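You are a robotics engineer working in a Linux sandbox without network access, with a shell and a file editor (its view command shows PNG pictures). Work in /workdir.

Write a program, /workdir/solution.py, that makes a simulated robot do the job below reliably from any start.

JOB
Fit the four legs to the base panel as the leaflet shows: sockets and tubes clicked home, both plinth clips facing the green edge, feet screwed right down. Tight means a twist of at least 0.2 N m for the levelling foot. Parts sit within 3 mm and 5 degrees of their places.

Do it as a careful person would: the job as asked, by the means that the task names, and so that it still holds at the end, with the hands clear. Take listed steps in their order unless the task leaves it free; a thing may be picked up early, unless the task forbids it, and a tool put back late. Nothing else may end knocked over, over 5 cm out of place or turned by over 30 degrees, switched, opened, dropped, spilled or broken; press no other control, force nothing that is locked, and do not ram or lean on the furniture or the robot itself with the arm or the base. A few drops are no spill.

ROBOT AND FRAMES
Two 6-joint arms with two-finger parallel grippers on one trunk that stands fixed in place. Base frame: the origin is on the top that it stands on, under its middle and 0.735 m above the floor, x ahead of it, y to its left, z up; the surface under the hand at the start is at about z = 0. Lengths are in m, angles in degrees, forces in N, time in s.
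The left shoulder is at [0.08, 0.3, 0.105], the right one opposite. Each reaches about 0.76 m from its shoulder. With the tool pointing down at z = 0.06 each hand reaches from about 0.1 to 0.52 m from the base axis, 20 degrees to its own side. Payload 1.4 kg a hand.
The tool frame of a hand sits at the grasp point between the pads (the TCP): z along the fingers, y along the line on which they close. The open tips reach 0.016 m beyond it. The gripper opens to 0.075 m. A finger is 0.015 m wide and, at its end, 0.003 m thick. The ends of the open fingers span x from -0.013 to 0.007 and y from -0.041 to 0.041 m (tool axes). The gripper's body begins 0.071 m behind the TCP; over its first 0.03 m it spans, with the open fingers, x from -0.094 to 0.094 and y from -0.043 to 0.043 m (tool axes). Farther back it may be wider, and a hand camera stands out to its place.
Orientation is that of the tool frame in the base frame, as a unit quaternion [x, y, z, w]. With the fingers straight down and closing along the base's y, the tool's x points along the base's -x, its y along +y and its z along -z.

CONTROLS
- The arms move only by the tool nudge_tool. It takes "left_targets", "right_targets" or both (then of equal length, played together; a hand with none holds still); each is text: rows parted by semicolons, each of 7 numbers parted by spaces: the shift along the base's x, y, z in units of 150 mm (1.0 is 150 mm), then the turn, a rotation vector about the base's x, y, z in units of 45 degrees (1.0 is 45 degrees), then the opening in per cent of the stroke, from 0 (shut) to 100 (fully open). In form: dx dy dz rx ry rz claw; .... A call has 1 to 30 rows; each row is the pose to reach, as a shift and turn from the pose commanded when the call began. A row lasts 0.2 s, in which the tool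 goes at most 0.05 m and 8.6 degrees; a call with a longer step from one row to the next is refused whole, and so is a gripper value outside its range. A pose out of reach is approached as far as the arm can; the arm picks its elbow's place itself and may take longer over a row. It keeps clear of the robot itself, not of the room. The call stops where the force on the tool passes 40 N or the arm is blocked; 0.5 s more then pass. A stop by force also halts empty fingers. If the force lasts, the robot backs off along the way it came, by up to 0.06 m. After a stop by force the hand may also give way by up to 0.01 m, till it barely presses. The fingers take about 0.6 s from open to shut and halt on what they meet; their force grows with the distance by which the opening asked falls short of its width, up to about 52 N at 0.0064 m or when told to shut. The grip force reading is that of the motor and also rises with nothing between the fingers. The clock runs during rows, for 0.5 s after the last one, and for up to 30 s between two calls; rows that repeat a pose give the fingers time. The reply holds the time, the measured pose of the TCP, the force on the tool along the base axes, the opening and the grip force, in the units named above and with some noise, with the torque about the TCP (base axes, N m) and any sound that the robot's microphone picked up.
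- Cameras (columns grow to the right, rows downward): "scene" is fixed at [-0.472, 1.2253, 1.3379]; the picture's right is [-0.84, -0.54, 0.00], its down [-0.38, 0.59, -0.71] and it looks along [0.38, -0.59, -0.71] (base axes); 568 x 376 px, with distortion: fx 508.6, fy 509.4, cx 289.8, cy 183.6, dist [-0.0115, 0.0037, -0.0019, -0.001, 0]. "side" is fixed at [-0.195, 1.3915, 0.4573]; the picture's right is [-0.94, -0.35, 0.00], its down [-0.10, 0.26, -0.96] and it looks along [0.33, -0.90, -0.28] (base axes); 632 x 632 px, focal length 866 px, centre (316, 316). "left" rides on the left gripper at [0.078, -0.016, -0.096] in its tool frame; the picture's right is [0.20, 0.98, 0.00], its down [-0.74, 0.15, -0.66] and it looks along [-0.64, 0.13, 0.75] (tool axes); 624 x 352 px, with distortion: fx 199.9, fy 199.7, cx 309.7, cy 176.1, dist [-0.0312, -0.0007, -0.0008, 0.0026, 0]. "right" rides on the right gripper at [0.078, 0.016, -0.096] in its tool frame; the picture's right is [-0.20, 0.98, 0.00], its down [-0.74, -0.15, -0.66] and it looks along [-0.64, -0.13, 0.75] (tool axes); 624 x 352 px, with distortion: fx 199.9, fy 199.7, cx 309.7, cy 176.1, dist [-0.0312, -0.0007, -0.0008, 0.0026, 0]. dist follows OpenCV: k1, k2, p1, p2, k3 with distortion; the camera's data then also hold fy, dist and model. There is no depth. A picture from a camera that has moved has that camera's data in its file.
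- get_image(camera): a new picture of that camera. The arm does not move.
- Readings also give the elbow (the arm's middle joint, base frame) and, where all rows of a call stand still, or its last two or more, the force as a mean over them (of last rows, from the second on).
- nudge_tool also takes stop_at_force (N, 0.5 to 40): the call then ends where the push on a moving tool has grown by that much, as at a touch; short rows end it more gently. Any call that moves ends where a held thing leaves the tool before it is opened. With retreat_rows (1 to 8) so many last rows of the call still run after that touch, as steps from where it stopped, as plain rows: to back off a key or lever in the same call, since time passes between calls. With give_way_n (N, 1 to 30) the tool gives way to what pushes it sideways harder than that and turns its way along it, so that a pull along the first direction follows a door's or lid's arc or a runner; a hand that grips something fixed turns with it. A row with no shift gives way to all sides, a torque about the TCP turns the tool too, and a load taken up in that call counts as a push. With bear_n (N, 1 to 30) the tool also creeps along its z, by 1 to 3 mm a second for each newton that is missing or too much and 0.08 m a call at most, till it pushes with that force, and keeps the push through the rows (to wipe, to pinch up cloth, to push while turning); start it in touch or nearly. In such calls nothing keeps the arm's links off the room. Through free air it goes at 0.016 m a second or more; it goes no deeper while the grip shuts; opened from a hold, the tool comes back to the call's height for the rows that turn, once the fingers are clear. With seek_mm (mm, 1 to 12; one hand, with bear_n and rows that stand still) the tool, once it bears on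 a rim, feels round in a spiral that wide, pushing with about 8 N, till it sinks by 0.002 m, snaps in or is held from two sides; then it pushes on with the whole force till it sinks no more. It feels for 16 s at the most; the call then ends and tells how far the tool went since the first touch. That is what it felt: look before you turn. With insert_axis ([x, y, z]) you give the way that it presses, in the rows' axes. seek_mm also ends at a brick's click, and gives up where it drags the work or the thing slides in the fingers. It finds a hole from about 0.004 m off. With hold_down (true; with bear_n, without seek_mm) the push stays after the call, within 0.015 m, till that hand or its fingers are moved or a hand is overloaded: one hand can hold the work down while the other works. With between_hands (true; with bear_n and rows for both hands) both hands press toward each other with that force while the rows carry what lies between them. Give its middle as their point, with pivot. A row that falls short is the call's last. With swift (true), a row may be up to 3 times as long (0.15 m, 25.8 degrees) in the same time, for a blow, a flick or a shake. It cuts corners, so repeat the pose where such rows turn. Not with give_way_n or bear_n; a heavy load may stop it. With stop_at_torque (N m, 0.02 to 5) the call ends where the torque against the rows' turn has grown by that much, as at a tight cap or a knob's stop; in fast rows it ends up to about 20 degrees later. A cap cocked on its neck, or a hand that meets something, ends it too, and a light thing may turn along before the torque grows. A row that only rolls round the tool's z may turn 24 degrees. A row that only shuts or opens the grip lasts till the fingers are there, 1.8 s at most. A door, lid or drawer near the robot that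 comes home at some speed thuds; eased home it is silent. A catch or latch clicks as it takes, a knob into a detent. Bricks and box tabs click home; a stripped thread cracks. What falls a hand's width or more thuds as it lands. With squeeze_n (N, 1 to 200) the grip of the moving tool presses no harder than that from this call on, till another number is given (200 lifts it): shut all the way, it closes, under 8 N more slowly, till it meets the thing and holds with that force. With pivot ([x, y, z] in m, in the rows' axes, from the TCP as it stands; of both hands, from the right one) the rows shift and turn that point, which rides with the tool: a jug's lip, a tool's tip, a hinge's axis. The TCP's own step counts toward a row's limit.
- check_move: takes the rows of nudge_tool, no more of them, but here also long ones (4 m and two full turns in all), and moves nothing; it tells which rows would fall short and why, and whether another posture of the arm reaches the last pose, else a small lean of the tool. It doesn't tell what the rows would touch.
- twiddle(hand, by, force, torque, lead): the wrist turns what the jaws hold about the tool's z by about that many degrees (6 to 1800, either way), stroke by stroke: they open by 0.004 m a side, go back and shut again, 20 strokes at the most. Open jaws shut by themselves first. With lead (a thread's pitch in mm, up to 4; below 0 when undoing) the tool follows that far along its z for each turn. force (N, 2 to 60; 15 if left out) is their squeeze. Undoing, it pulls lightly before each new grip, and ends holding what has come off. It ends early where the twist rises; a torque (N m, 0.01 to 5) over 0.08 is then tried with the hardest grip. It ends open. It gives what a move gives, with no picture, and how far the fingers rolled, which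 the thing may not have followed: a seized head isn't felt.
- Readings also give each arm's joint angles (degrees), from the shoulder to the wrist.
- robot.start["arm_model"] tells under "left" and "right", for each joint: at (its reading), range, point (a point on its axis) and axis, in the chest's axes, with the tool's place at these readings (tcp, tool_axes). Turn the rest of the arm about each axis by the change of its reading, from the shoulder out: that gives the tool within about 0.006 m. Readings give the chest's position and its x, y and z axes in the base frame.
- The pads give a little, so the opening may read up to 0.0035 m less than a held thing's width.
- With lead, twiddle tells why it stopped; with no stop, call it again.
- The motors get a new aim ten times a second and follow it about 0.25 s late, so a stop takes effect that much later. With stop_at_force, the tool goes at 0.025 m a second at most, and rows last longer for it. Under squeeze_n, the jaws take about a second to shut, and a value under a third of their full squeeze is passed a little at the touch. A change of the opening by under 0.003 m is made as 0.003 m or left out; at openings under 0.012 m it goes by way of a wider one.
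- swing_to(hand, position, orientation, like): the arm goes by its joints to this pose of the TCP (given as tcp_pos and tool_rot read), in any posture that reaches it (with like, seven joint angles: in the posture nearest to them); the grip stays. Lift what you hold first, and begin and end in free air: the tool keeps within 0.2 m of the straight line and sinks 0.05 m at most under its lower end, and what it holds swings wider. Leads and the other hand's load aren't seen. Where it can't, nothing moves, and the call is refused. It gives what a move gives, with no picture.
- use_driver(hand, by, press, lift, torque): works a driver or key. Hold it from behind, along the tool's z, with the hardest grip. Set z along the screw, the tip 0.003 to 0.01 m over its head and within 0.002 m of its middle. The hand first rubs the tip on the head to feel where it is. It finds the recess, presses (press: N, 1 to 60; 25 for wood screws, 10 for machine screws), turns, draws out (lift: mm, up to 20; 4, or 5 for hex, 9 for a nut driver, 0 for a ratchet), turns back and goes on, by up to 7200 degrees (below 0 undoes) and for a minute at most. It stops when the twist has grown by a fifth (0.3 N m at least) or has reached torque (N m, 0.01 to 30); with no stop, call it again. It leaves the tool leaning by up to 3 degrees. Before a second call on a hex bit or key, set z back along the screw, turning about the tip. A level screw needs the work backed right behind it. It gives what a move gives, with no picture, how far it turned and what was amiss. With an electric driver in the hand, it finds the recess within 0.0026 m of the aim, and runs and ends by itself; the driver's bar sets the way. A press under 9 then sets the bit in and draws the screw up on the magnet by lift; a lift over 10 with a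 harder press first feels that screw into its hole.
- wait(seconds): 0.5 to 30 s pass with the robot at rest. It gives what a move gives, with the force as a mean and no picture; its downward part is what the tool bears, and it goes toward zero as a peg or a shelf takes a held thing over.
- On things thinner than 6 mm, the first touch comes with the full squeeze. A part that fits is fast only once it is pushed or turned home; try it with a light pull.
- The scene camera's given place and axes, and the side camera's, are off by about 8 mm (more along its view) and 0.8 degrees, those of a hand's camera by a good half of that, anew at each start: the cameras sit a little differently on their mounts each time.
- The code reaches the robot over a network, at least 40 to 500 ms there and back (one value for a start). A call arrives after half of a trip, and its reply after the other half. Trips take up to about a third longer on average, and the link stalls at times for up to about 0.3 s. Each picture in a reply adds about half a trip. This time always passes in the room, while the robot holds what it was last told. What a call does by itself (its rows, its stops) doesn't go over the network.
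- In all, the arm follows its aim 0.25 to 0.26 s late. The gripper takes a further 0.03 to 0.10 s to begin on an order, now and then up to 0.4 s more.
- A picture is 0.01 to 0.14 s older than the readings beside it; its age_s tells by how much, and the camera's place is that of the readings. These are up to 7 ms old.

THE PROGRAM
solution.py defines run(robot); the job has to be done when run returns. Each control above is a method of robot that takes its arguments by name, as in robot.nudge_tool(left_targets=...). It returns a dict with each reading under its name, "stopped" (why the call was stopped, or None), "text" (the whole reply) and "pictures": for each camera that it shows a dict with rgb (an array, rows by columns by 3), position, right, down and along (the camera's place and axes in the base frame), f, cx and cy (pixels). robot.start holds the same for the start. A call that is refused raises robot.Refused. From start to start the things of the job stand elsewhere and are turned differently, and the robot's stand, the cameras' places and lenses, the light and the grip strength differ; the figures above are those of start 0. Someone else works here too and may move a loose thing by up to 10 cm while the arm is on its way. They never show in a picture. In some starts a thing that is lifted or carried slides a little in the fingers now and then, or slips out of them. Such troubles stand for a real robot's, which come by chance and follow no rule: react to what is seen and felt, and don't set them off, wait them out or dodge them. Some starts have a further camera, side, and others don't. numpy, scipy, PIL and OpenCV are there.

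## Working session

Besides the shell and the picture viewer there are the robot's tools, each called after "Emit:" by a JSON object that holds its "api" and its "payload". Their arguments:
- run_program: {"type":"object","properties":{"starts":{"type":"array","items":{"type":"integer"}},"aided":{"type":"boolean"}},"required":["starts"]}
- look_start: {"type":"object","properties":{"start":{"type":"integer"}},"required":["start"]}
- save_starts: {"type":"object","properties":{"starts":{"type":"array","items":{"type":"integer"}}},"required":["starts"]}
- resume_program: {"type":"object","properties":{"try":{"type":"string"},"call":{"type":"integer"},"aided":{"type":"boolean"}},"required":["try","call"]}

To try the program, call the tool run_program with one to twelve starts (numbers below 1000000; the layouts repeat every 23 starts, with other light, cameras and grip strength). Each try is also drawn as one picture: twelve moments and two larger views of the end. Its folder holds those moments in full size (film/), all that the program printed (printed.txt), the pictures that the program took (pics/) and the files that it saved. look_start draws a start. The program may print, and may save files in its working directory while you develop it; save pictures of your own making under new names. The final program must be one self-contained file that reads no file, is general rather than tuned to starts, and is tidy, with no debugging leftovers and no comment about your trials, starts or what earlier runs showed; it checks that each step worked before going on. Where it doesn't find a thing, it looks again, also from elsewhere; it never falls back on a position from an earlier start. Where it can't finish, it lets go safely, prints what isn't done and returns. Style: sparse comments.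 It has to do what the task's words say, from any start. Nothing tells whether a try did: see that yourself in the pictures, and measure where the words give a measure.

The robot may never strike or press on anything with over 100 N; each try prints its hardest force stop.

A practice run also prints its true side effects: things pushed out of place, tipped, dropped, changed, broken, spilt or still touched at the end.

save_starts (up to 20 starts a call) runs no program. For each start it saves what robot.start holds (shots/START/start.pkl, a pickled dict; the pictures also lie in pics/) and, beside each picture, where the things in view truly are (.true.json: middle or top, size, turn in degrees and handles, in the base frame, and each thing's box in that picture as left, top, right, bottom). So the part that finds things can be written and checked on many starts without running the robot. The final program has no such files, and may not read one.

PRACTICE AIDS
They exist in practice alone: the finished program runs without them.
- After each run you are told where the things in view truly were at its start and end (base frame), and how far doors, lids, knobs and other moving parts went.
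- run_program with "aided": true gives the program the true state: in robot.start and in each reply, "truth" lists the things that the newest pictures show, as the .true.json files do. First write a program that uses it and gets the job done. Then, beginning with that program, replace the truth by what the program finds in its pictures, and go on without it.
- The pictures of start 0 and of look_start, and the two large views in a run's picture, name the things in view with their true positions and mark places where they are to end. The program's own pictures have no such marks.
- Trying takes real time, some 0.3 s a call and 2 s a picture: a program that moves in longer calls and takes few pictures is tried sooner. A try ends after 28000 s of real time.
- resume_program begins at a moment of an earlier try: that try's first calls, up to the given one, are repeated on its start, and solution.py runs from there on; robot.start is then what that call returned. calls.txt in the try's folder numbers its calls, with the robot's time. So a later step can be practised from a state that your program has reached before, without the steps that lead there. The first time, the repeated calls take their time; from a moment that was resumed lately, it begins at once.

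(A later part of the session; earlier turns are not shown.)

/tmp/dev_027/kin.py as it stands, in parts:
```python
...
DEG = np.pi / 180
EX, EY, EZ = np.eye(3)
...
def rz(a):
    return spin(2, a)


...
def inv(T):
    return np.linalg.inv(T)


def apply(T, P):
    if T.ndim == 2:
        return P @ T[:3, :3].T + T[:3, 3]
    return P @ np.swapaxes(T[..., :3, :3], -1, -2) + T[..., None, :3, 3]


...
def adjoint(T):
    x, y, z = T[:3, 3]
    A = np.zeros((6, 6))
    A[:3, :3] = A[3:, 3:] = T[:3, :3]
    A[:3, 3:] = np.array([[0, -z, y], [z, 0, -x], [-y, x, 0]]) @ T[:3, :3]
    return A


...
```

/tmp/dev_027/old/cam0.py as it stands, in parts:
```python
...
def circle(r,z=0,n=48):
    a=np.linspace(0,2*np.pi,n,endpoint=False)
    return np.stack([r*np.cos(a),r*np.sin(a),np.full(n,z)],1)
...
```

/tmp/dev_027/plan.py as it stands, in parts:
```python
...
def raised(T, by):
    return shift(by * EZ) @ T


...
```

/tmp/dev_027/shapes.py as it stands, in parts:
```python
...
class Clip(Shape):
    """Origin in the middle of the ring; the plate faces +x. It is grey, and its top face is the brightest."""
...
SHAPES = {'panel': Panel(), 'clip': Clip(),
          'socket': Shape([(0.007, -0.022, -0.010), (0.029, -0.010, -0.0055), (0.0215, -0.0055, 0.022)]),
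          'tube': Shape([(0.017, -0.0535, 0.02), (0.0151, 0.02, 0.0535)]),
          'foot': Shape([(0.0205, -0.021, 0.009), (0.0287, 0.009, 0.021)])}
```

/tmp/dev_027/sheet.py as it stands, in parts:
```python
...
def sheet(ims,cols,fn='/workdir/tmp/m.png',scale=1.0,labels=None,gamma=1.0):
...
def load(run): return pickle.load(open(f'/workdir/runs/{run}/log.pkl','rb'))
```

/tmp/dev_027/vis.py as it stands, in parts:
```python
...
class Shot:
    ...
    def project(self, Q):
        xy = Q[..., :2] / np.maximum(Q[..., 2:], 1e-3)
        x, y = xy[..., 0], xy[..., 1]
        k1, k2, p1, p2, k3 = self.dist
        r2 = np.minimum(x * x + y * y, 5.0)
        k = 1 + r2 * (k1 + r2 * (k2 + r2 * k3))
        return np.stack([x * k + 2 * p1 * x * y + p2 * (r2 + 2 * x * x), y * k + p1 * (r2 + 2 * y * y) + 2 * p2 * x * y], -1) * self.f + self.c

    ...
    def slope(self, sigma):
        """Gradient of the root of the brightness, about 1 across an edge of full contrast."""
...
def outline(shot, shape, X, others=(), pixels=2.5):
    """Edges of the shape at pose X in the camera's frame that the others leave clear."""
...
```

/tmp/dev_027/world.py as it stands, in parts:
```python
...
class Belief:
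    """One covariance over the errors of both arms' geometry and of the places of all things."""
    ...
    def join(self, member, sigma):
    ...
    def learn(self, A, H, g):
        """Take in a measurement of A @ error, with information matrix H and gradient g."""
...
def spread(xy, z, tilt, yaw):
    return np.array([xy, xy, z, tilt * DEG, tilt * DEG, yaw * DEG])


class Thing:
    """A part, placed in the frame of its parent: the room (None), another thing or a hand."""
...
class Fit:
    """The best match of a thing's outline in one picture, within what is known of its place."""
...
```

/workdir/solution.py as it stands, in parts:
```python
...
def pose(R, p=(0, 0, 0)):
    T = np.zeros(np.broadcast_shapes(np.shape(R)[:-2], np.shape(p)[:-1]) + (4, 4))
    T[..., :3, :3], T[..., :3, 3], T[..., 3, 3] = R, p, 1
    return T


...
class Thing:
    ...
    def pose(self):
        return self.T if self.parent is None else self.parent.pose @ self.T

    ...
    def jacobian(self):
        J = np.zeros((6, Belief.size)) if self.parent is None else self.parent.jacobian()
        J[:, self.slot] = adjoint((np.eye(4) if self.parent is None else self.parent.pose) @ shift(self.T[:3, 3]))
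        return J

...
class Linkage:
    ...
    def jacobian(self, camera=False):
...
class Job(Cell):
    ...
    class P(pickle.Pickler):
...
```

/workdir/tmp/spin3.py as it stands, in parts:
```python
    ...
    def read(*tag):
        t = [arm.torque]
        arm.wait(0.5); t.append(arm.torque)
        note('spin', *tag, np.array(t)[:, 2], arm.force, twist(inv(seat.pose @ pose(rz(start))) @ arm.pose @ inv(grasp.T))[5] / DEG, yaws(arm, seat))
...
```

View /workdir/tmp/m.png

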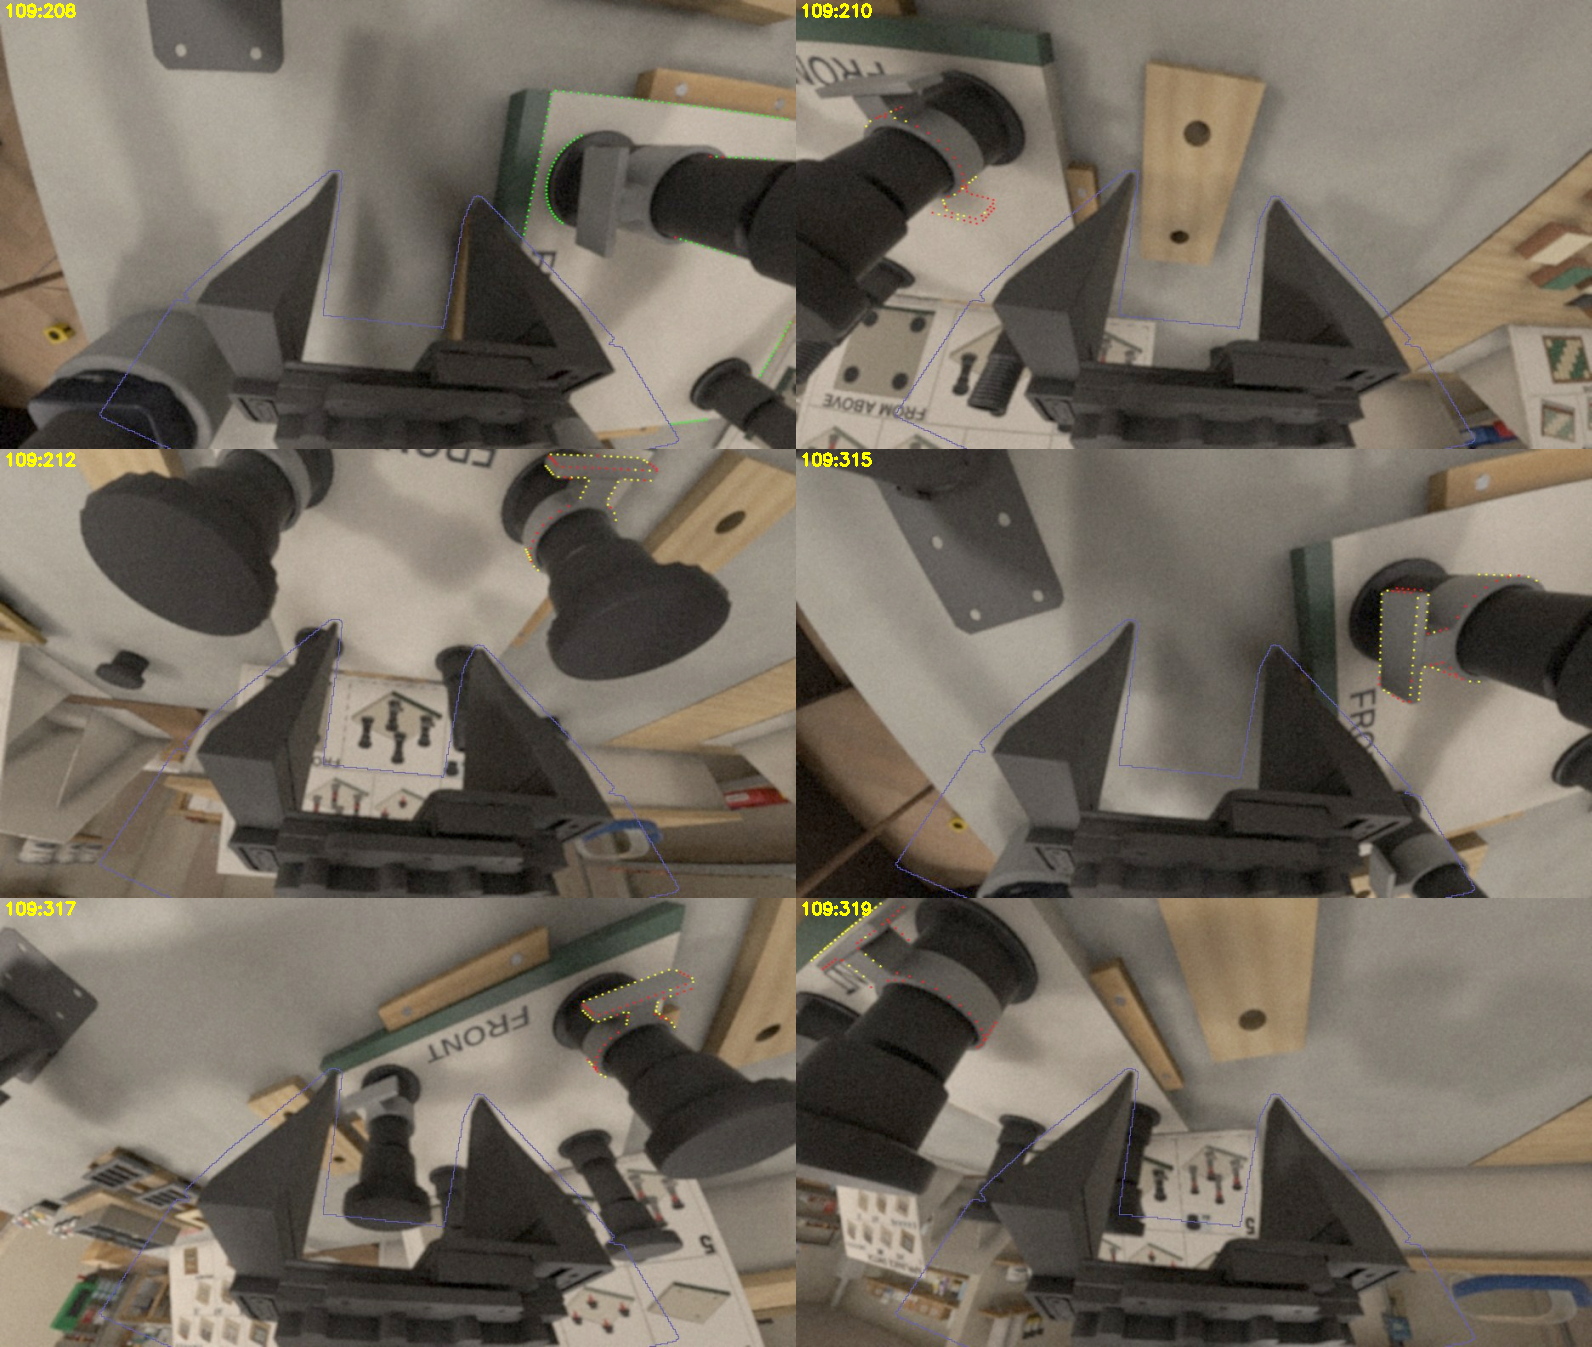

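```bash
cd /workdir/runs; for d in 01[5-9]_* 02*_*; do [ -f $d/notes.txt ] && echo "$d $(grep -c ' plate ' $d/notes.txt) $(grep -A1 ' plate ' $d/notes.txt | grep -c 'truth.*(')"; done | awk '$2>0' | tr '\n' ';'; echo; ls 027_start109 | grep state | tr '\n' ' '; grep checkpoint 027_start109/notes.txt | tr '\n' ' '
```

```text
020_start7 5 5;021_start1 7 7;021_start14 11 11;022_start0 9 9;022_start10 12 12;022_start11 10 10;022_start12 9 9;022_start15 10 10;022_start18 11 11;022_start4 10 10;022_start5 8 8;022_start6 9 9;022_start8 9 9;022_start9 9 9;023_start1 13 13;023_start13 10 10;023_start16 6 6;023_start17 13 13;023_start19 1 1;023_start20 4 4;023_start21 3 3;023_start3 3 3;023_start7 10 10;024_start47 9 9;024_start48 14 14;024_start49 12 12;024_start59 15 15;024_start60 15 15;024_start62 10 10;024_start63 11 11;024_start65 26 26;024_start66 11 11;024_start67 13 13;024_start68 8 8;027_start100 8 0;027_start101 11 0;027_start102 10 0;027_start103 14 0;027_start104 9 0;027_start105 12 0;027_start106 12 0;027_start107 12 0;027_start108 11 0;027_start109 90 0;027_start110 11 0;027_start122 10 0;
state0064.pkl state0102.pkl state0157.pkl state0197.pkl state0238.pkl state0285.pkl state0334.pkl state0407.pkl state0476.pkl state0533.pkl state0590.pkl state0819.pkl state1190.pkl state1377.pkl state1530.pkl 115 #64 checkpoint  181 #102 checkpoint  263 #157 checkpoint  326 #197 checkpoint  387 #238 checkpoint  465 #285 checkpoint  549 #334 checkpoint  665 #407 checkpoint  784 #476 checkpoint  862 #533 checkpoint  950 #590 checkpoint  1429 #819 checkpoint  2203 #1190 checkpoint  2549 #1377 checkpoint  2868 #1530 checkpoint  
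```

```bash
cd /workdir/dev; mkdir -p ../tmp/plates; cat > replay2.py <<'E'
# replay2.py run : dumps the views that locate used
import sys,pickle,json,os,glob,re,numpy as np,cv2,time
run=sys.argv[1];a,b=run.split('_');D='/workdir/runs/%03d_start%s/'%(int(a),b)
G={'__name__':'sol'};exec(compile(open(D+'solution.py').read(),'sol','exec'),G)
reps=[]
with open(D+'replies.pkl','rb') as f:
    while True:
        try: reps.append(pickle.load(f))
        except EOFError: break
by={}
for p in sorted(glob.glob(D+'pics/*.json')):
    j=json.load(open(p))
    if 'position' in j: by[(p.rsplit('_',1)[1][:-5],tuple(j['position']),j.get('age_s'))]=p[:-5]+'.png'
L=open(D+'notes.txt').read().split('\n')
cps=[int(l.split()[1][1:]) for l in L if ' checkpoint' in l];pl=[int(l.split()[1][1:]) for l in L if ' plate ' in l]
class Refused(Exception): pass
class Robot:
    Refused=Refused
    def __init__(s,n,end): s.i=n;s.end=end;s.start=pickle.load(open('/workdir/shots/0/start.pkl','rb'))
    def __getattr__(s,name):
        def call(**kw):
            if s.i>=min(len(reps),s.end): raise SystemExit
            c,nm,k,r=reps[s.i];s.i+=1
            assert nm==name,(c,nm,name)
            if name=='get_image':
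                for cam,p in r['pictures'].items():
                    p['rgb']=cv2.imread(by[(cam,tuple(p['position']),p.get('age_s'))])[:,:,::-1].copy()
            return r
        return call
out=[]
old=G['evidence'];last=[None]
def ev(shot,back,shape,T,others):
    if shot is not last[0]:
        last[0]=shot;seat=sys._getframe(2).f_locals.get('seat') or sys._getframe(1).f_locals.get('seat');part=seat.part;arm=shot.arm
        if part.kind=='clip':
            tr=[t for t in (reps[R.i-1][3].get('truth') or []) if t['name']=='plinth clip' and np.linalg.norm(np.array(t['centre'])[:2]-seat.pose[:2,3])<0.03]
            A=G['adjoint'](G['inv'](seat.pose))@(job.panel.jacobian()-arm.jacobian(camera=True))
            out.append(dict(run=run,call=R.i,hole=seat.hole,pic=dict(rgb=shot.rgb,f=shot.f[0],fy=shot.f[1],cx=shot.c[0],cy=shot.c[1],dist=shot.dist),hidden=shot.hidden,C=G['inv'](back),seat=seat.pose,
              others=[(o.kind,o.pose) for o in others],truth=tr[:1],S=A@job.belief.P@A.T,hand=arm.hand))
    return old(shot,back,shape,T,others)
G['evidence']=ev
G['note']=lambda tag,*a: None
for n,e in zip(cps,cps[1:]+[10**6]):
    mine=[p for p in pl if n<p<=e]
    if not mine: continue
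    R=Robot(n,min(max(mine),n+500))
    job=G['thaw'](open(D+'state%04d.pkl'%n,'rb').read(),R)
    G['Job']=lambda r: job
    try: G['_run'](R)
    except SystemExit: pass
    except AssertionError as x: print(run,n,'diverged',x)
pickle.dump(out,open('/workdir/tmp/plates/%s.pkl'%run,'wb'));print(run,len(out),len(pl))
E
export OMP_NUM_THREADS=1 OPENBLAS_NUM_THREADS=1; (time python3 replay2.py 24_65) 2>&1 | tail -5 & (time python3 replay2.py 27_109) 2>&1 | tail -5; wait
```

```text
24_65 26 26

real	0m43.125s
user	0m40.580s
sys	0m0.227s
27_109 31 90

real	0m57.638s
user	0m54.751s
sys	0m0.426s
```

```bash
cd /workdir/dev; export OMP_NUM_THREADS=1 OPENBLAS_NUM_THREADS=1; (for r in 27_100 27_101 27_102 27_103 27_104 27_105 27_106 27_107 27_108 27_110 27_122 24_47 24_48 24_49 24_59 24_60 24_62 24_63 24_66 24_67 24_68 23_1 23_13 23_16 23_17 23_7 22_0 22_10 22_11 22_12 22_15 22_18 22_4 22_5 22_6 22_8 22_9; do echo $r; done) | timeout 570 xargs -P2 -n1 python3 replay2.py 2>&1 | tail -50
```

```text
24_48 13 14
24_49 12 12
24_59 15 15
24_60 12 15
24_62 10 10
24_63 11 11
24_66 11 11
24_67 11 13
23_1 338 diverged (361, 'wait', 'nudge_tool')
23_1 877 diverged (881, 'wait', 'get_image')
23_1 1038 diverged (1044, 'nudge_tool', 'wait')
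23_1 0 13
24_68 8 8
23_16 179 diverged (199, 'get_image', 'wait')
23_16 595 diverged (621, 'wait', 'nudge_tool')
23_16 0 6
23_13 714 diverged (730, 'wait', 'get_image')
23_13 919 diverged (936, 'get_image', 'wait')
23_13 1097 diverged (1126, 'wait', 'nudge_tool')
23_13 3 10
23_17 373 diverged (399, 'wait', 'nudge_tool')
Traceback (most recent call last):
  File "/workdir/dev/replay2.py", line 49, in <module>
    try: G['_run'](R)
         ~~~~~~~~~^^^
  File "sol", line 2025, in run
  File "sol", line 2195, in work
  File "sol", line 1961, in persist
  File "sol", line 1976, in advance
  File "sol", line 1779, in deliver
  File "sol", line 1717, in engage
  File "sol", line 1664, in check_hold
  File "sol", line 1320, in observe
  File "sol", line 1025, in look
KeyError: 'right'
23_7 195 diverged (212, 'get_image', 'wait')
23_7 970 diverged (989, 'get_image', 'wait')
23_7 1472 diverged (1477, 'nudge_tool', 'wait')
23_7 0 10
22_0 9 9
22_10 12 12
22_11 10 10
22_12 9 9
22_15 10 10
22_18 11 11
22_4 10 10
22_5 8 8
22_6 9 9
22_8 9 9
22_9 9 9
```

```bash
cd /workdir/dev; cat sheet.py; cat > pl.py <<'E'
exec(open('/workdir/dev/off.py').read())
from sheet import sheet
class O:
    def __init__(s,k,T): s.kind,s.shape,s.pose=k,SHAPES[k],T
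def load(pat='*'):
    V=[]
    for f in sorted(glob.glob('/workdir/tmp/plates/%s.pkl'%pat)):
        for v in pickle.load(open(f,'rb')):
            v['shot']=Shot(v['pic']);v['shot'].hidden=v['hidden'];v['others']=[O(*o) for o in v['others']]
            yaw0=np.arctan2(v['seat'][1,0],v['seat'][0,0])/DEG
            v['true']=((v['truth'][0]['yaw']+90+180)%360-180) if v['truth'] else None
            v['z']=v['truth'][0]['centre'][2] if v['truth'] else None
            V.append(v)
    return V
def crop(v,T,zoom=6,half=55,draw=True,shape=None):
    s=v['shot'];B=inv(v['C']);c=s.project(apply(B,v['seat'][:3,3]))
    M=np.array([[zoom,0,zoom*(half-c[0])],[0,zoom,zoom*(half-c[1])]],float)
    im=cv2.warpAffine(s.rgb,M,(2*half*zoom,)*2,flags=cv2.INTER_CUBIC)
    if draw:
        e=outline(s,shape or SHAPES['clip'],B@T,[(o.shape,B@o.pose) for o in v['others']])
        for u in e.uv: cv2.circle(im,tuple(np.round(M@np.r_[u,1]).astype(int).tolist()),2,(255,0,0),-1)
    return im
E
cat > t60.py <<'E'
exec(open('/workdir/dev/pl.py').read())
V=load();print(len(V),sum(v['true'] is not None for v in V))
W=[v for v in V if v['true'] is not None and abs(v['true'])<20 and v['z']<0.061]
print(len(W),[ (round(v['true']),v['z']) for v in W[:10]])
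W=W[::len(W)//12][:12]
sheet([crop(v,v['seat']@pose(rz(v['true']*DEG))) for v in W],4,scale=0.7,labels=['%s %d %.0f'%(v['run'],v['call'],v['true']) for v in W],gamma=0.75)
E
python3 t60.py
```

```text
import pickle,sys,numpy as np,cv2
def sheet(ims,cols,fn='/workdir/tmp/m.png',scale=1.0,labels=None,gamma=1.0):
    out=[]
    for i,im in enumerate(ims):
        im=np.ascontiguousarray(im[:,:,::-1])
        if gamma!=1: im=(255*(im/255.)**gamma).astype(np.uint8)
        if scale!=1: im=cv2.resize(im,None,fx=scale,fy=scale,interpolation=cv2.INTER_CUBIC if scale>1 else cv2.INTER_AREA)
        cv2.putText(im,str(labels[i] if labels else i),(4,16),0,0.55,(0,255,255),2)
        out.append(im)
    H=max(o.shape[0] for o in out);W=max(o.shape[1] for o in out)
    out=[np.pad(o,((0,H-o.shape[0]),(0,W-o.shape[1]),(0,0))) for o in out]
    while len(out)%cols: out.append(np.zeros_like(out[0]))
    cv2.imwrite(fn,np.vstack([np.hstack(out[i:i+cols]) for i in range(0,len(out),cols)]))
def load(run): return pickle.load(open(f'/workdir/runs/{run}/log.pkl','rb'))
390 244
174 [(11, 0.059), (0, 0.059), (11, 0.059), (-1, 0.059), (0, 0.059), (-1, 0.059), (10, 0.059), (1, 0.059), (11, 0.059), (0, 0.059)]
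```

View /workdir/tmp/m.png

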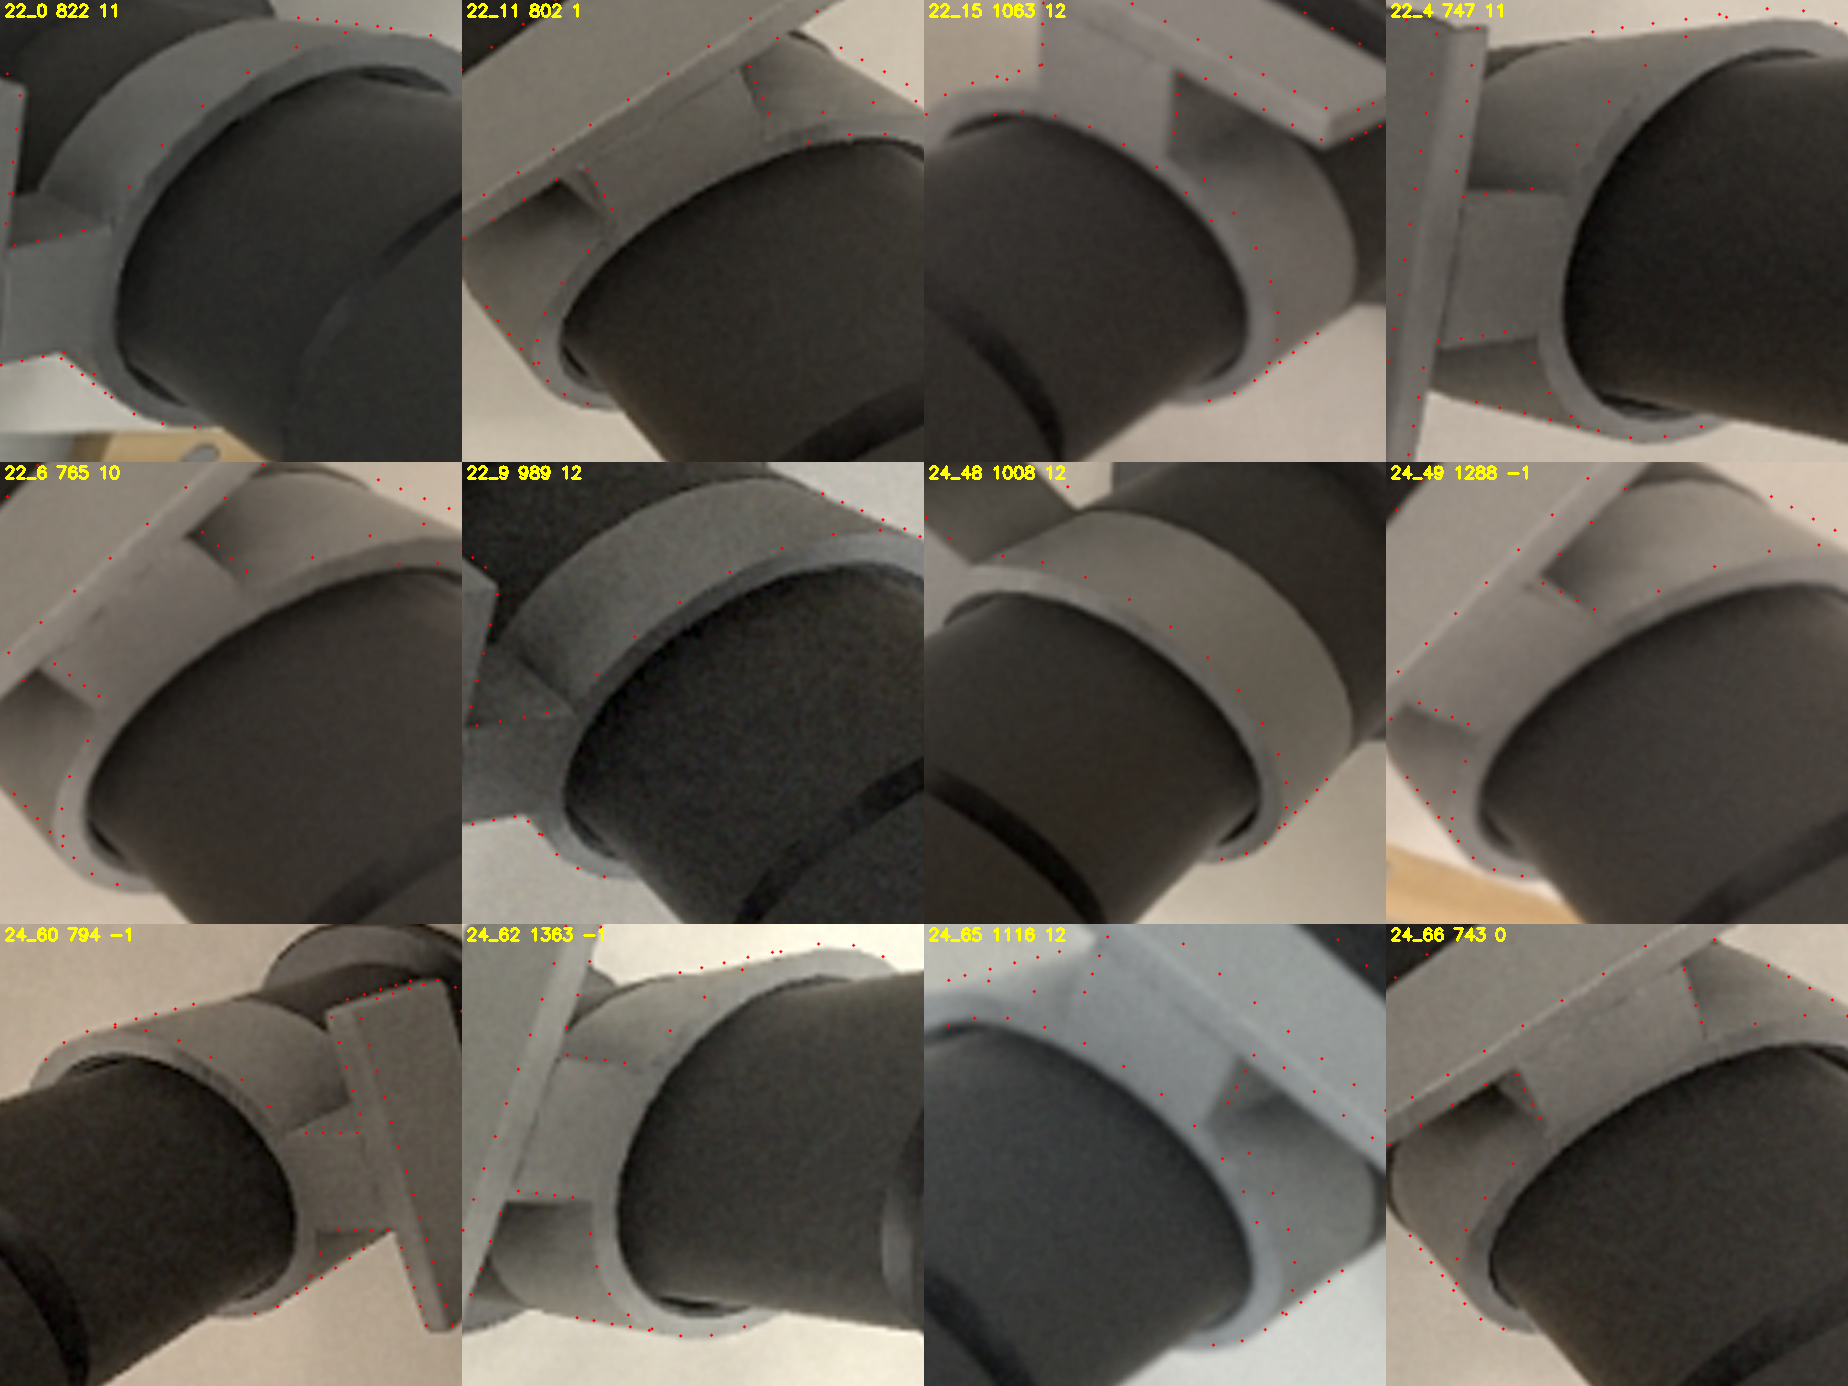

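```bash
cd /workdir/dev; cat > t60.py <<'E'
exec(open('/workdir/dev/pl.py').read())
V=load()
W=[v for v in V if v['true'] is not None and v['z']<0.061 and v['run'] in('22_15','24_60','24_62','22_4')]
W=W[::3][:12]
def crop2(v,T,zoom=4,half=75):
    s=v['shot'];B=inv(v['C']);c=s.project(apply(B@T,0.016*EX))
    M=np.array([[zoom,0,zoom*(half-c[0])],[0,zoom,zoom*(half-c[1])]],float)
    im=cv2.warpAffine(s.rgb,M,(2*half*zoom,)*2,flags=cv2.INTER_CUBIC)
    e=outline(s,SHAPES['clip'],B@T,[(o.shape,B@o.pose) for o in v['others']])
    for u in e.uv: cv2.circle(im,tuple(np.round(M@np.r_[u,1]).astype(int).tolist()),2,(255,0,0),-1)
    return im
sheet([crop2(v,v['seat']@pose(rz(v['true']*DEG))) for v in W],4,scale=0.8,labels=['%s %d %.0f'%(v['run'],v['call'],v['true']) for v in W],gamma=0.75)
print(W[0]['truth'])
E
python3 t60.py
```

```text
[{'name': 'plinth clip', 'centre': [0.274, 0.087, 0.059], 'size': [0.046, 0.056, 0.018], 'yaw': -178.0, 'tilt': 0, 'foot_top_z': [0.05, 0.068]}]
```

View /workdir/tmp/m.png

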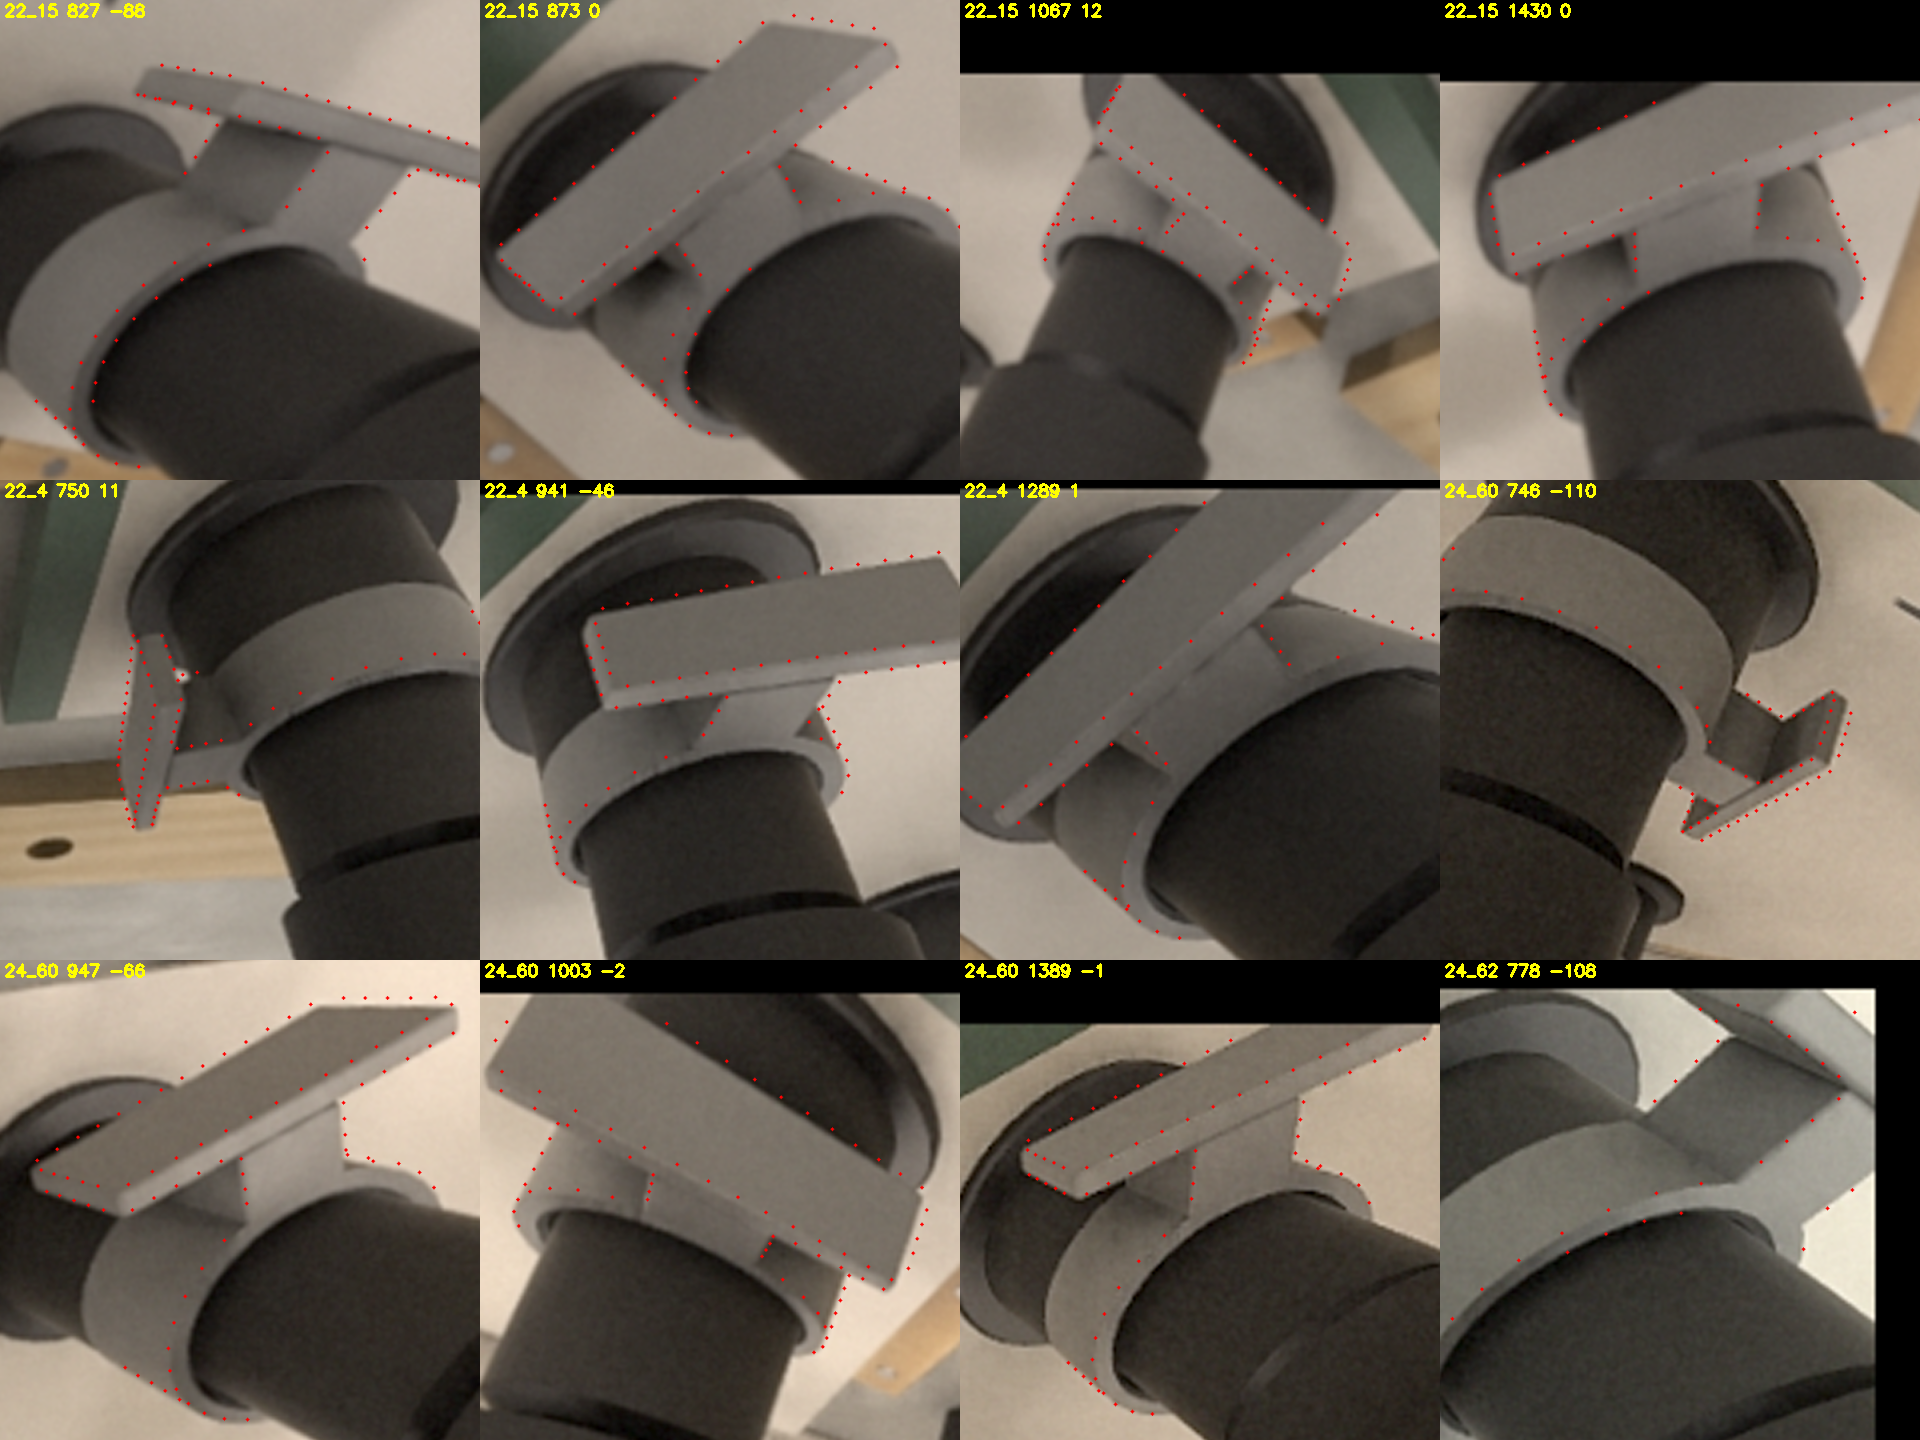

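```bash
cd /workdir/dev; cat > t61.py <<'E'
exec(open('/workdir/dev/pl.py').read())
V=[v for v in load() if v['z'] is None or v['z']<0.061]
ANG=np.arange(0,360,4.0)
rng=np.random.default_rng(0)
Z=rng.standard_normal((300,6));Z[0]=0
shape=Clip(rim=0.021,wing=0.023)
def prep(v):
    s=v['shot'];B=inv(v['C']);out=[]
    for a in ANG:
        X=B@v['seat']@pose(rz(a*DEG))
        e=outline(s,shape,X,[(o.shape,B@o.pose) for o in v['others']])
        out.append((e.uv,e.n,e.either,e.flow@adjoint(B@v['seat'])))
    return out
t=time.time()
for v in V: v['E']=prep(v)
print(time.time()-t)
pickle.dump([{k:v[k] for k in('run','call','hole','true','pic','hidden','E')} for v in V],open('/workdir/tmp/pl_e.pkl','wb'))
E
OMP_NUM_THREADS=1 python3 t61.py; cat > t62.py <<'E'
exec(open('/workdir/dev/off.py').read())
V=pickle.load(open('/workdir/tmp/pl_e.pkl','rb'))
for v in V: v['shot']=Shot(v['pic']);v['shot'].hidden=v['hidden']
ANG=np.arange(0,360,4.0)
rng=np.random.default_rng(0)
Z=rng.standard_normal((400,6));Z[0]=0
def scores(v,sig=1.2,c=0.04,pen=0.2,sxy=0.0008,sz=0.0005,tilt=0.5,pol=0,prior=0.5,n=200):
    s=v['shot'];out=[];x=(Z[:n]*spread(sxy,sz,tilt,1.3)).astype(np.float32)
    for uv,nn,either,flow in v['E']:
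        if not len(uv): out.append((0,0));continue
        p=uv.astype(np.float32)+(x@flow.reshape(-1,6).T.astype(np.float32)).reshape(n,-1,2)
        g=cv2.remap(s.slope(sig),p,None,cv2.INTER_LINEAR)
        a=np.abs(g[...,0]*nn[:,0]+g[...,1]*nn[:,1]);b=np.abs(g[...,0]*nn[:,1]-g[...,1]*nn[:,0])
        sc=((a*a-3*b*b)/(a*a+3*b*b+c*c)-pen).sum(1)-prior*(Z[:n]**2).sum(1)
        k=sc.argmax();out.append((sc[k],x[k,5]/DEG))
    return np.array(out)
def wrap(a): return (a+180)%360-180
def ev(verbose=False,**kw):
    R=[]
    for v in V:
        if v['true'] is None: continue
        S=scores(v,**kw);k=S[:,0].argmax();a=ANG[k]+S[k,1]
        near=np.abs(wrap(ANG-v['true']))<8;far=np.abs(wrap(ANG-v['true']))>20
        mar=S[k,0]-S[np.abs(wrap(ANG-a))>20,0].max()
        R.append((wrap(a-v['true']),S[near,0].max()-S[far,0].max(),mar,S[k,0]))
        if verbose and (R[-1][1]<6 or abs(R[-1][0])>3): print(v['run'],v['call'],v['true'],np.round(R[-1],1))
    R=np.array(R);bad=np.abs(R[:,0])>10
    print(kw,'bad',bad.sum(),'of',len(R),'rms',R[~bad,0].std().round(2),'true margin pct',np.percentile(R[:,1],[2,5,10,25,50]),'worst false margin',R[bad,2].max(initial=0).round(1),flush=True)
if __name__=='__main__':
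    t=time.time();ev(True);print(time.time()-t)
E
OMP_NUM_THREADS=1 python3 t62.py
```

```text
64.02583909034729
22_12 784 -99.0 [-5.   2.1  2.1 20.9]
24_59 921 -157.0 [-3.5  7.7  7.7 25.1]
24_65 877 100.0 [ 4.3 12.6 12.6 19.3]
24_65 1123 12.0 [-0.8  5.8  5.8 18.5]
24_66 913 -96.0 [ 0.5  5.2  5.2 39.4]
{} bad 0 of 244 rms 0.99 true margin pct [ 7.85 11.11 15.08 19.81 23.83] worst false margin 0.0
5.655700445175171
```

```bash
cd /workdir/dev; cat > t63.py <<'E'
exec(open('/workdir/dev/t62.py').read().split("if __name__")[0])
for kw in [{},dict(sig=1.0),dict(sig=1.7),dict(c=0.025),dict(c=0.06),dict(pen=0.1),dict(pen=0.3),dict(pen=0.0),dict(sxy=0.0012),dict(sz=0.0002),dict(tilt=1),dict(n=400),dict(n=100),dict(prior=0.2),dict(prior=1)]: ev(**kw)
for v in V:
    if v['run'] in('27_109',):
        S=scores(v);k=S[:,0].argmax();a=ANG[k]+S[k,1]
        print(v['run'],v['call'],v['hole'],np.round([wrap(a),S[k,0],S[k,0]-S[np.abs(wrap(ANG-a))>20,0].max()],1))
E
OMP_NUM_THREADS=1 python3 t63.py
```

```text
{} bad 0 of 244 rms 0.99 true margin pct [ 7.85 11.11 15.08 19.81 23.83] worst false margin 0.0
{'sig': 1.0} bad 0 of 244 rms 0.92 true margin pct [ 7.86 12.02 15.88 20.43 25.11] worst false margin 0.0
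{'sig': 1.7} bad 0 of 244 rms 1.03 true margin pct [ 6.94  8.91 13.22 17.04 20.4 ] worst false margin 0.0
{'c': 0.025} bad 0 of 244 rms 1.0 true margin pct [ 8.05 12.46 15.68 22.11 25.81] worst false margin 0.0
{'c': 0.06} bad 0 of 244 rms 0.91 true margin pct [ 7.34  9.89 13.83 17.73 21.49] worst false margin 0.0
{'pen': 0.1} bad 0 of 244 rms 0.99 true margin pct [ 9.12 14.18 17.98 23.89 28.39] worst false margin 0.0
{'pen': 0.3} bad 0 of 244 rms 0.97 true margin pct [ 6.    8.69 12.07 15.6  19.18] worst false margin 0.0
{'pen': 0.0} bad 0 of 244 rms 0.98 true margin pct [10.36 15.19 19.95 26.58 32.18] worst false margin 0.0
{'sxy': 0.0012} bad 0 of 244 rms 0.88 true margin pct [ 8.29 10.96 14.87 19.14 23.48] worst false margin 0.0
{'sz': 0.0002} bad 0 of 244 rms 0.91 true margin pct [ 7.87 12.07 15.01 20.22 24.3 ] worst false margin 0.0
{'tilt': 1} bad 0 of 244 rms 0.99 true margin pct [ 7.88 12.05 15.09 19.91 23.6 ] worst false margin 0.0
{'n': 400} bad 0 of 244 rms 0.94 true margin pct [ 7.83 11.55 15.07 20.03 23.92] worst false margin 0.0
{'n': 100} bad 0 of 244 rms 0.93 true margin pct [ 8.46 11.84 14.99 19.76 23.82] worst false margin 0.0
{'prior': 0.2} bad 0 of 244 rms 0.94 true margin pct [ 7.87 11.2  14.55 19.37 23.62] worst false margin 0.0
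{'prior': 1} bad 0 of 244 rms 0.96 true margin pct [ 7.87 11.56 15.07 20.11 24.44] worst false margin 0.0
27_109 533 0 [-0.3 45.3 33.4]
27_109 746 0 [-89.1  26.5   5.8]
27_109 750 0 [-88.5  24.   15.4]
27_109 755 0 [-88.5  23.8   9.8]
27_109 779 0 [104.   32.8  24.6]
27_109 793 0 [ 8.5 27.   8.7]
27_109 798 0 [ 8.7 28.9 19.9]
27_109 819 0 [-0.2 41.8 33.3]
27_109 983 1 [-108.    39.2   26.8]
27_109 1008 1 [ 8.3 38.6 21.5]
27_109 1011 1 [ 7.8 19.3 11. ]
27_109 1014 1 [ 8.5 17.9  9.2]
27_109 1036 1 [-159.6   32.2   17.9]
27_109 1039 1 [-160.2   33.1   26.4]
27_109 1060 1 [ 9.2 28.5 20.8]
27_109 1063 1 [12.  22.2 14.2]
27_109 1067 1 [ 9.8 37.8 30.1]
27_109 1090 1 [-160.2   27.4   14.8]
27_109 1093 1 [-159.    36.2   23.9]
27_109 1114 1 [ 9.2 28.1 19.2]
27_109 1117 1 [10.7 27.1 15.1]
27_109 1120 1 [ 9.2 19.   9.7]
27_109 1142 1 [-160.4   44.8   23.5]
27_109 1163 1 [11.7 34.8 18.5]
27_109 1168 1 [11.6 31.7 20.3]
27_109 1186 1 [ 0.5 49.5 31.8]
27_109 1190 1 [ 0.2 21.1 15.1]
27_109 1533 0 [ 0.5 44.3 32.5]
27_109 1536 1 [ 0.7 41.2 28.1]
27_109 1539 1 [ 0.5 27.1 16.9]
27_109 1542 1 [-0.2 39.5 28.6]
```

```bash
cd /workdir/dev; cat > t64.py <<'E'
exec(open('/workdir/dev/pl.py').read())
V=[v for v in load() if v['z'] is None or v['z']<0.061]
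JOLTS=np.random.default_rng(1).standard_normal((200,5))
def evidence(shot, back, shape, T, others):
    edges = outline(shot, shape, back @ T, [(o.shape, back @ o.pose) for o in others])
    if not len(edges.Q):
        return 0.0
    flow = (edges.flow @ adjoint(back @ T) * spread(0.001, 0.0003, 0.5, 0))[..., :5]
    p = edges.uv + (JOLTS @ flow.reshape(-1, 5).T).reshape(len(JOLTS), -1, 2)
    g = cv2.remap(shot.slope(1.0), p.astype(np.float32), None, cv2.INTER_LINEAR)
    across = (g * edges.n).sum(2) ** 2
    along = 3 * ((g * g).sum(2) - across)
    return (((across - along) / (across + along + 0.035 ** 2) - 0.08).sum(1) - 0.5 * (JOLTS ** 2).sum(1)).max()
def wrap(a): return (a+180)%360-180
ANG=np.arange(0,360,1.5)
class Link:
    def __init__(s,C,b): s.camera,s.belief=C,b
    def jacobian(s,camera): return np.zeros((6,Belief.size))
part=int(sys.argv[1]);out=[]
for v in V[part::2]:
    B=inv(v['C']);r=dict(run=v['run'],call=v['call'],true=v['true'],hole=v['hole'])
    S=np.array([evidence(v['shot'],B,SHAPES['clip'],v['seat']@pose(rz(a*DEG)),v['others']) for a in ANG]);r['S']=S
    r['N']=np.array([evidence(v['shot'],B,SHAPES['clip'],v['seat']@pose(rz(a*DEG),0.032*EZ),v['others']) for a in ANG[::3]])
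    b=Belief();t=Thing('clip',v['seat']@pose(rz(ANG[S.argmax()]*DEG)));b.join(t,spread(0.0008,0.0004,0.5,2))
    f=Fit(v['shot'],Link(v['C'],b),t,v['others'],np.random.default_rng(0))
    if f.count: b.learn(f.A,f.H,f.g)
    T=inv(v['seat'])@t.pose;r['fit']=np.arctan2(T[1,0],T[0,0])/DEG;r['q']=f.quality;r['off']=T[:3,3]
    out.append(r)
pickle.dump(out,open('/workdir/tmp/t64_%d.pkl'%part,'wb'))
E
export OMP_NUM_THREADS=1 OPENBLAS_NUM_THREADS=1; python3 t64.py 0 & python3 t64.py 1; wait; cat > t65.py <<'E'
import pickle,numpy as np
np.set_printoptions(linewidth=200,suppress=True,precision=2)
R=pickle.load(open('/workdir/tmp/t64_0.pkl','rb'))+pickle.load(open('/workdir/tmp/t64_1.pkl','rb'))
ANG=np.arange(0,360,1.5)
def wrap(a): return (a+180)%360-180
def mar(S,A): return S.max()-S[np.abs(wrap(A-A[S.argmax()]))>20].max()
P=[0,1,5,25,50,75,95,99,100]
print('true score',np.percentile([r['S'].max() for r in R],P));print('margin',np.percentile([mar(r['S'],ANG) for r in R],P))
print('null score',np.percentile([r['N'].max() for r in R],P));print('null margin',np.percentile([mar(r['N'],ANG[::3]) for r in R],P))
print('over null',np.percentile([r['S'].max()-r['N'].max() for r in R],P))
for name,sel in(('front',lambda r:abs(r['true'])<20),('other',lambda r:abs(r['true'])>=20)):
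    T=[r for r in R if r['true'] is not None and sel(r)]
    g=np.array([wrap(ANG[r['S'].argmax()]-r['true']) for r in T]);f=np.array([wrap(r['fit']-r['true']) for r in T]);q=np.array([r['q'] for r in T])
    print(name,len(T),'grid',g.mean(),g.std(),np.abs(g).max(),'fit',f.mean(),f.std(),np.abs(f).max(),'sound',(q>0.6).mean(),f[q>0.6].std(),np.abs(f[q>0.6]).max())
    print(np.mean([r['off'] for r in T],0)*1e3,np.std([r['off'] for r in T],0)*1e3)
E
python3 t65.py
```

```text
true score [-2.82 25.99 31.25 41.11 46.99 51.41 58.41 62.38 66.65]
margin [ 1.12  3.53 13.44 25.34 30.21 35.14 39.87 43.67 49.14]
null score [-12.43  -8.    -5.87  -3.17  -1.33   0.43   3.99   8.08  20.57]
null margin [ 0.01  0.04  0.12  0.51  1.36  2.52  6.11  9.56 21.34]
over null [-1.62 21.5  31.53 42.19 48.14 53.52 59.99 63.57 66.25]
front 174 grid 0.20689655172413793 0.7862018551965813 2.5 fit 0.1573741442266085 0.6115266019341682 1.706782465544137 sound 0.9195402298850575 0.5816943492051885 1.3262401494595224
[-1.1   0.15 -0.22] [0.49 0.48 0.23]
other 70 grid -0.014285714285714285 0.9523333321427977 2.5 fit -0.21294242364768934 1.0252908568522752 5.19698439611841 sound 0.6857142857142857 0.7339097346849749 2.1087431885474643
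[-0.33  0.17 -0.31] [0.5  0.53 0.26]
```

```bash
cd /workdir/dev; cat > t66.py <<'E'
src=open('/workdir/dev/t64.py').read()
exec(src.split('JOLTS=')[0]);old=evidence
exec('JOLTS='+src.split('JOLTS=')[1].split('def wrap')[0])
R=[]
for v in V[::2]:
    B=inv(v['C']);P=v['seat'][:3,3]
    for o in v['others']:
        if o.kind in('foot','socket') and np.linalg.norm(o.pose[:2,3]-P[:2])<0.01:
            rest=[p for p in v['others'] if p is not o]+[O('clip',v['seat'])]
            if len(outline(v['shot'],o.shape,B@o.pose,[(p.shape,B@p.pose) for p in rest]).Q)<26: continue
            Zs=np.arange(-0.012,0.0125,0.0005)
            R.append([o.kind=='foot']+[Zs[np.argmax([f(v['shot'],B,o.shape,raised(o.pose,z),rest) for z in Zs])]*1e3 for f in(old,evidence)])
R=np.array(R)
for k in(0,1):
    r=R[R[:,0]==k];print(k,len(r),np.percentile(r[:,1:],[0,5,25,50,75,95,100],axis=0).T)
E
OMP_NUM_THREADS=1 python3 t66.py
```

```text
0 171 [[-0.5  0.   0.   0.   0.5  0.5  1. ]
 [-5.  -3.  -2.  -1.  -0.5  1.   4.5]]
1 126 [[-1.   0.   0.   0.   0.   0.5  6.5]
 [-5.5 -1.  -0.5 -0.5  0.   0.5  1.5]]
```

```bash
cd /workdir/dev; sed -i "s/^R=\[\]/JOLTS*=float(sys.argv[1]);R=[]/" t66.py; export OMP_NUM_THREADS=1; python3 t66.py 0.2 & python3 t66.py 0.001 | sed 's/^/   /'; wait
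```

```text
0 171 [[-0.5  0.   0.   0.   0.5  0.5  1. ]
 [-3.5 -2.5 -1.5 -1.  -0.5  1.   2. ]]
1 126 [[-1.   0.   0.   0.   0.   0.5  6.5]
 [-6.  -1.  -0.5  0.   0.   0.5  1.5]]
   0 171 [[-0.5   0.    0.    0.    0.5   0.5   1.  ]
    [-2.5  -1.5  -1.   -0.5   0.    0.75  1.5 ]]
   1 126 [[-1.   0.   0.   0.   0.   0.5  6.5]
    [-6.  -0.5 -0.5  0.   0.   0.5  1. ]]
```

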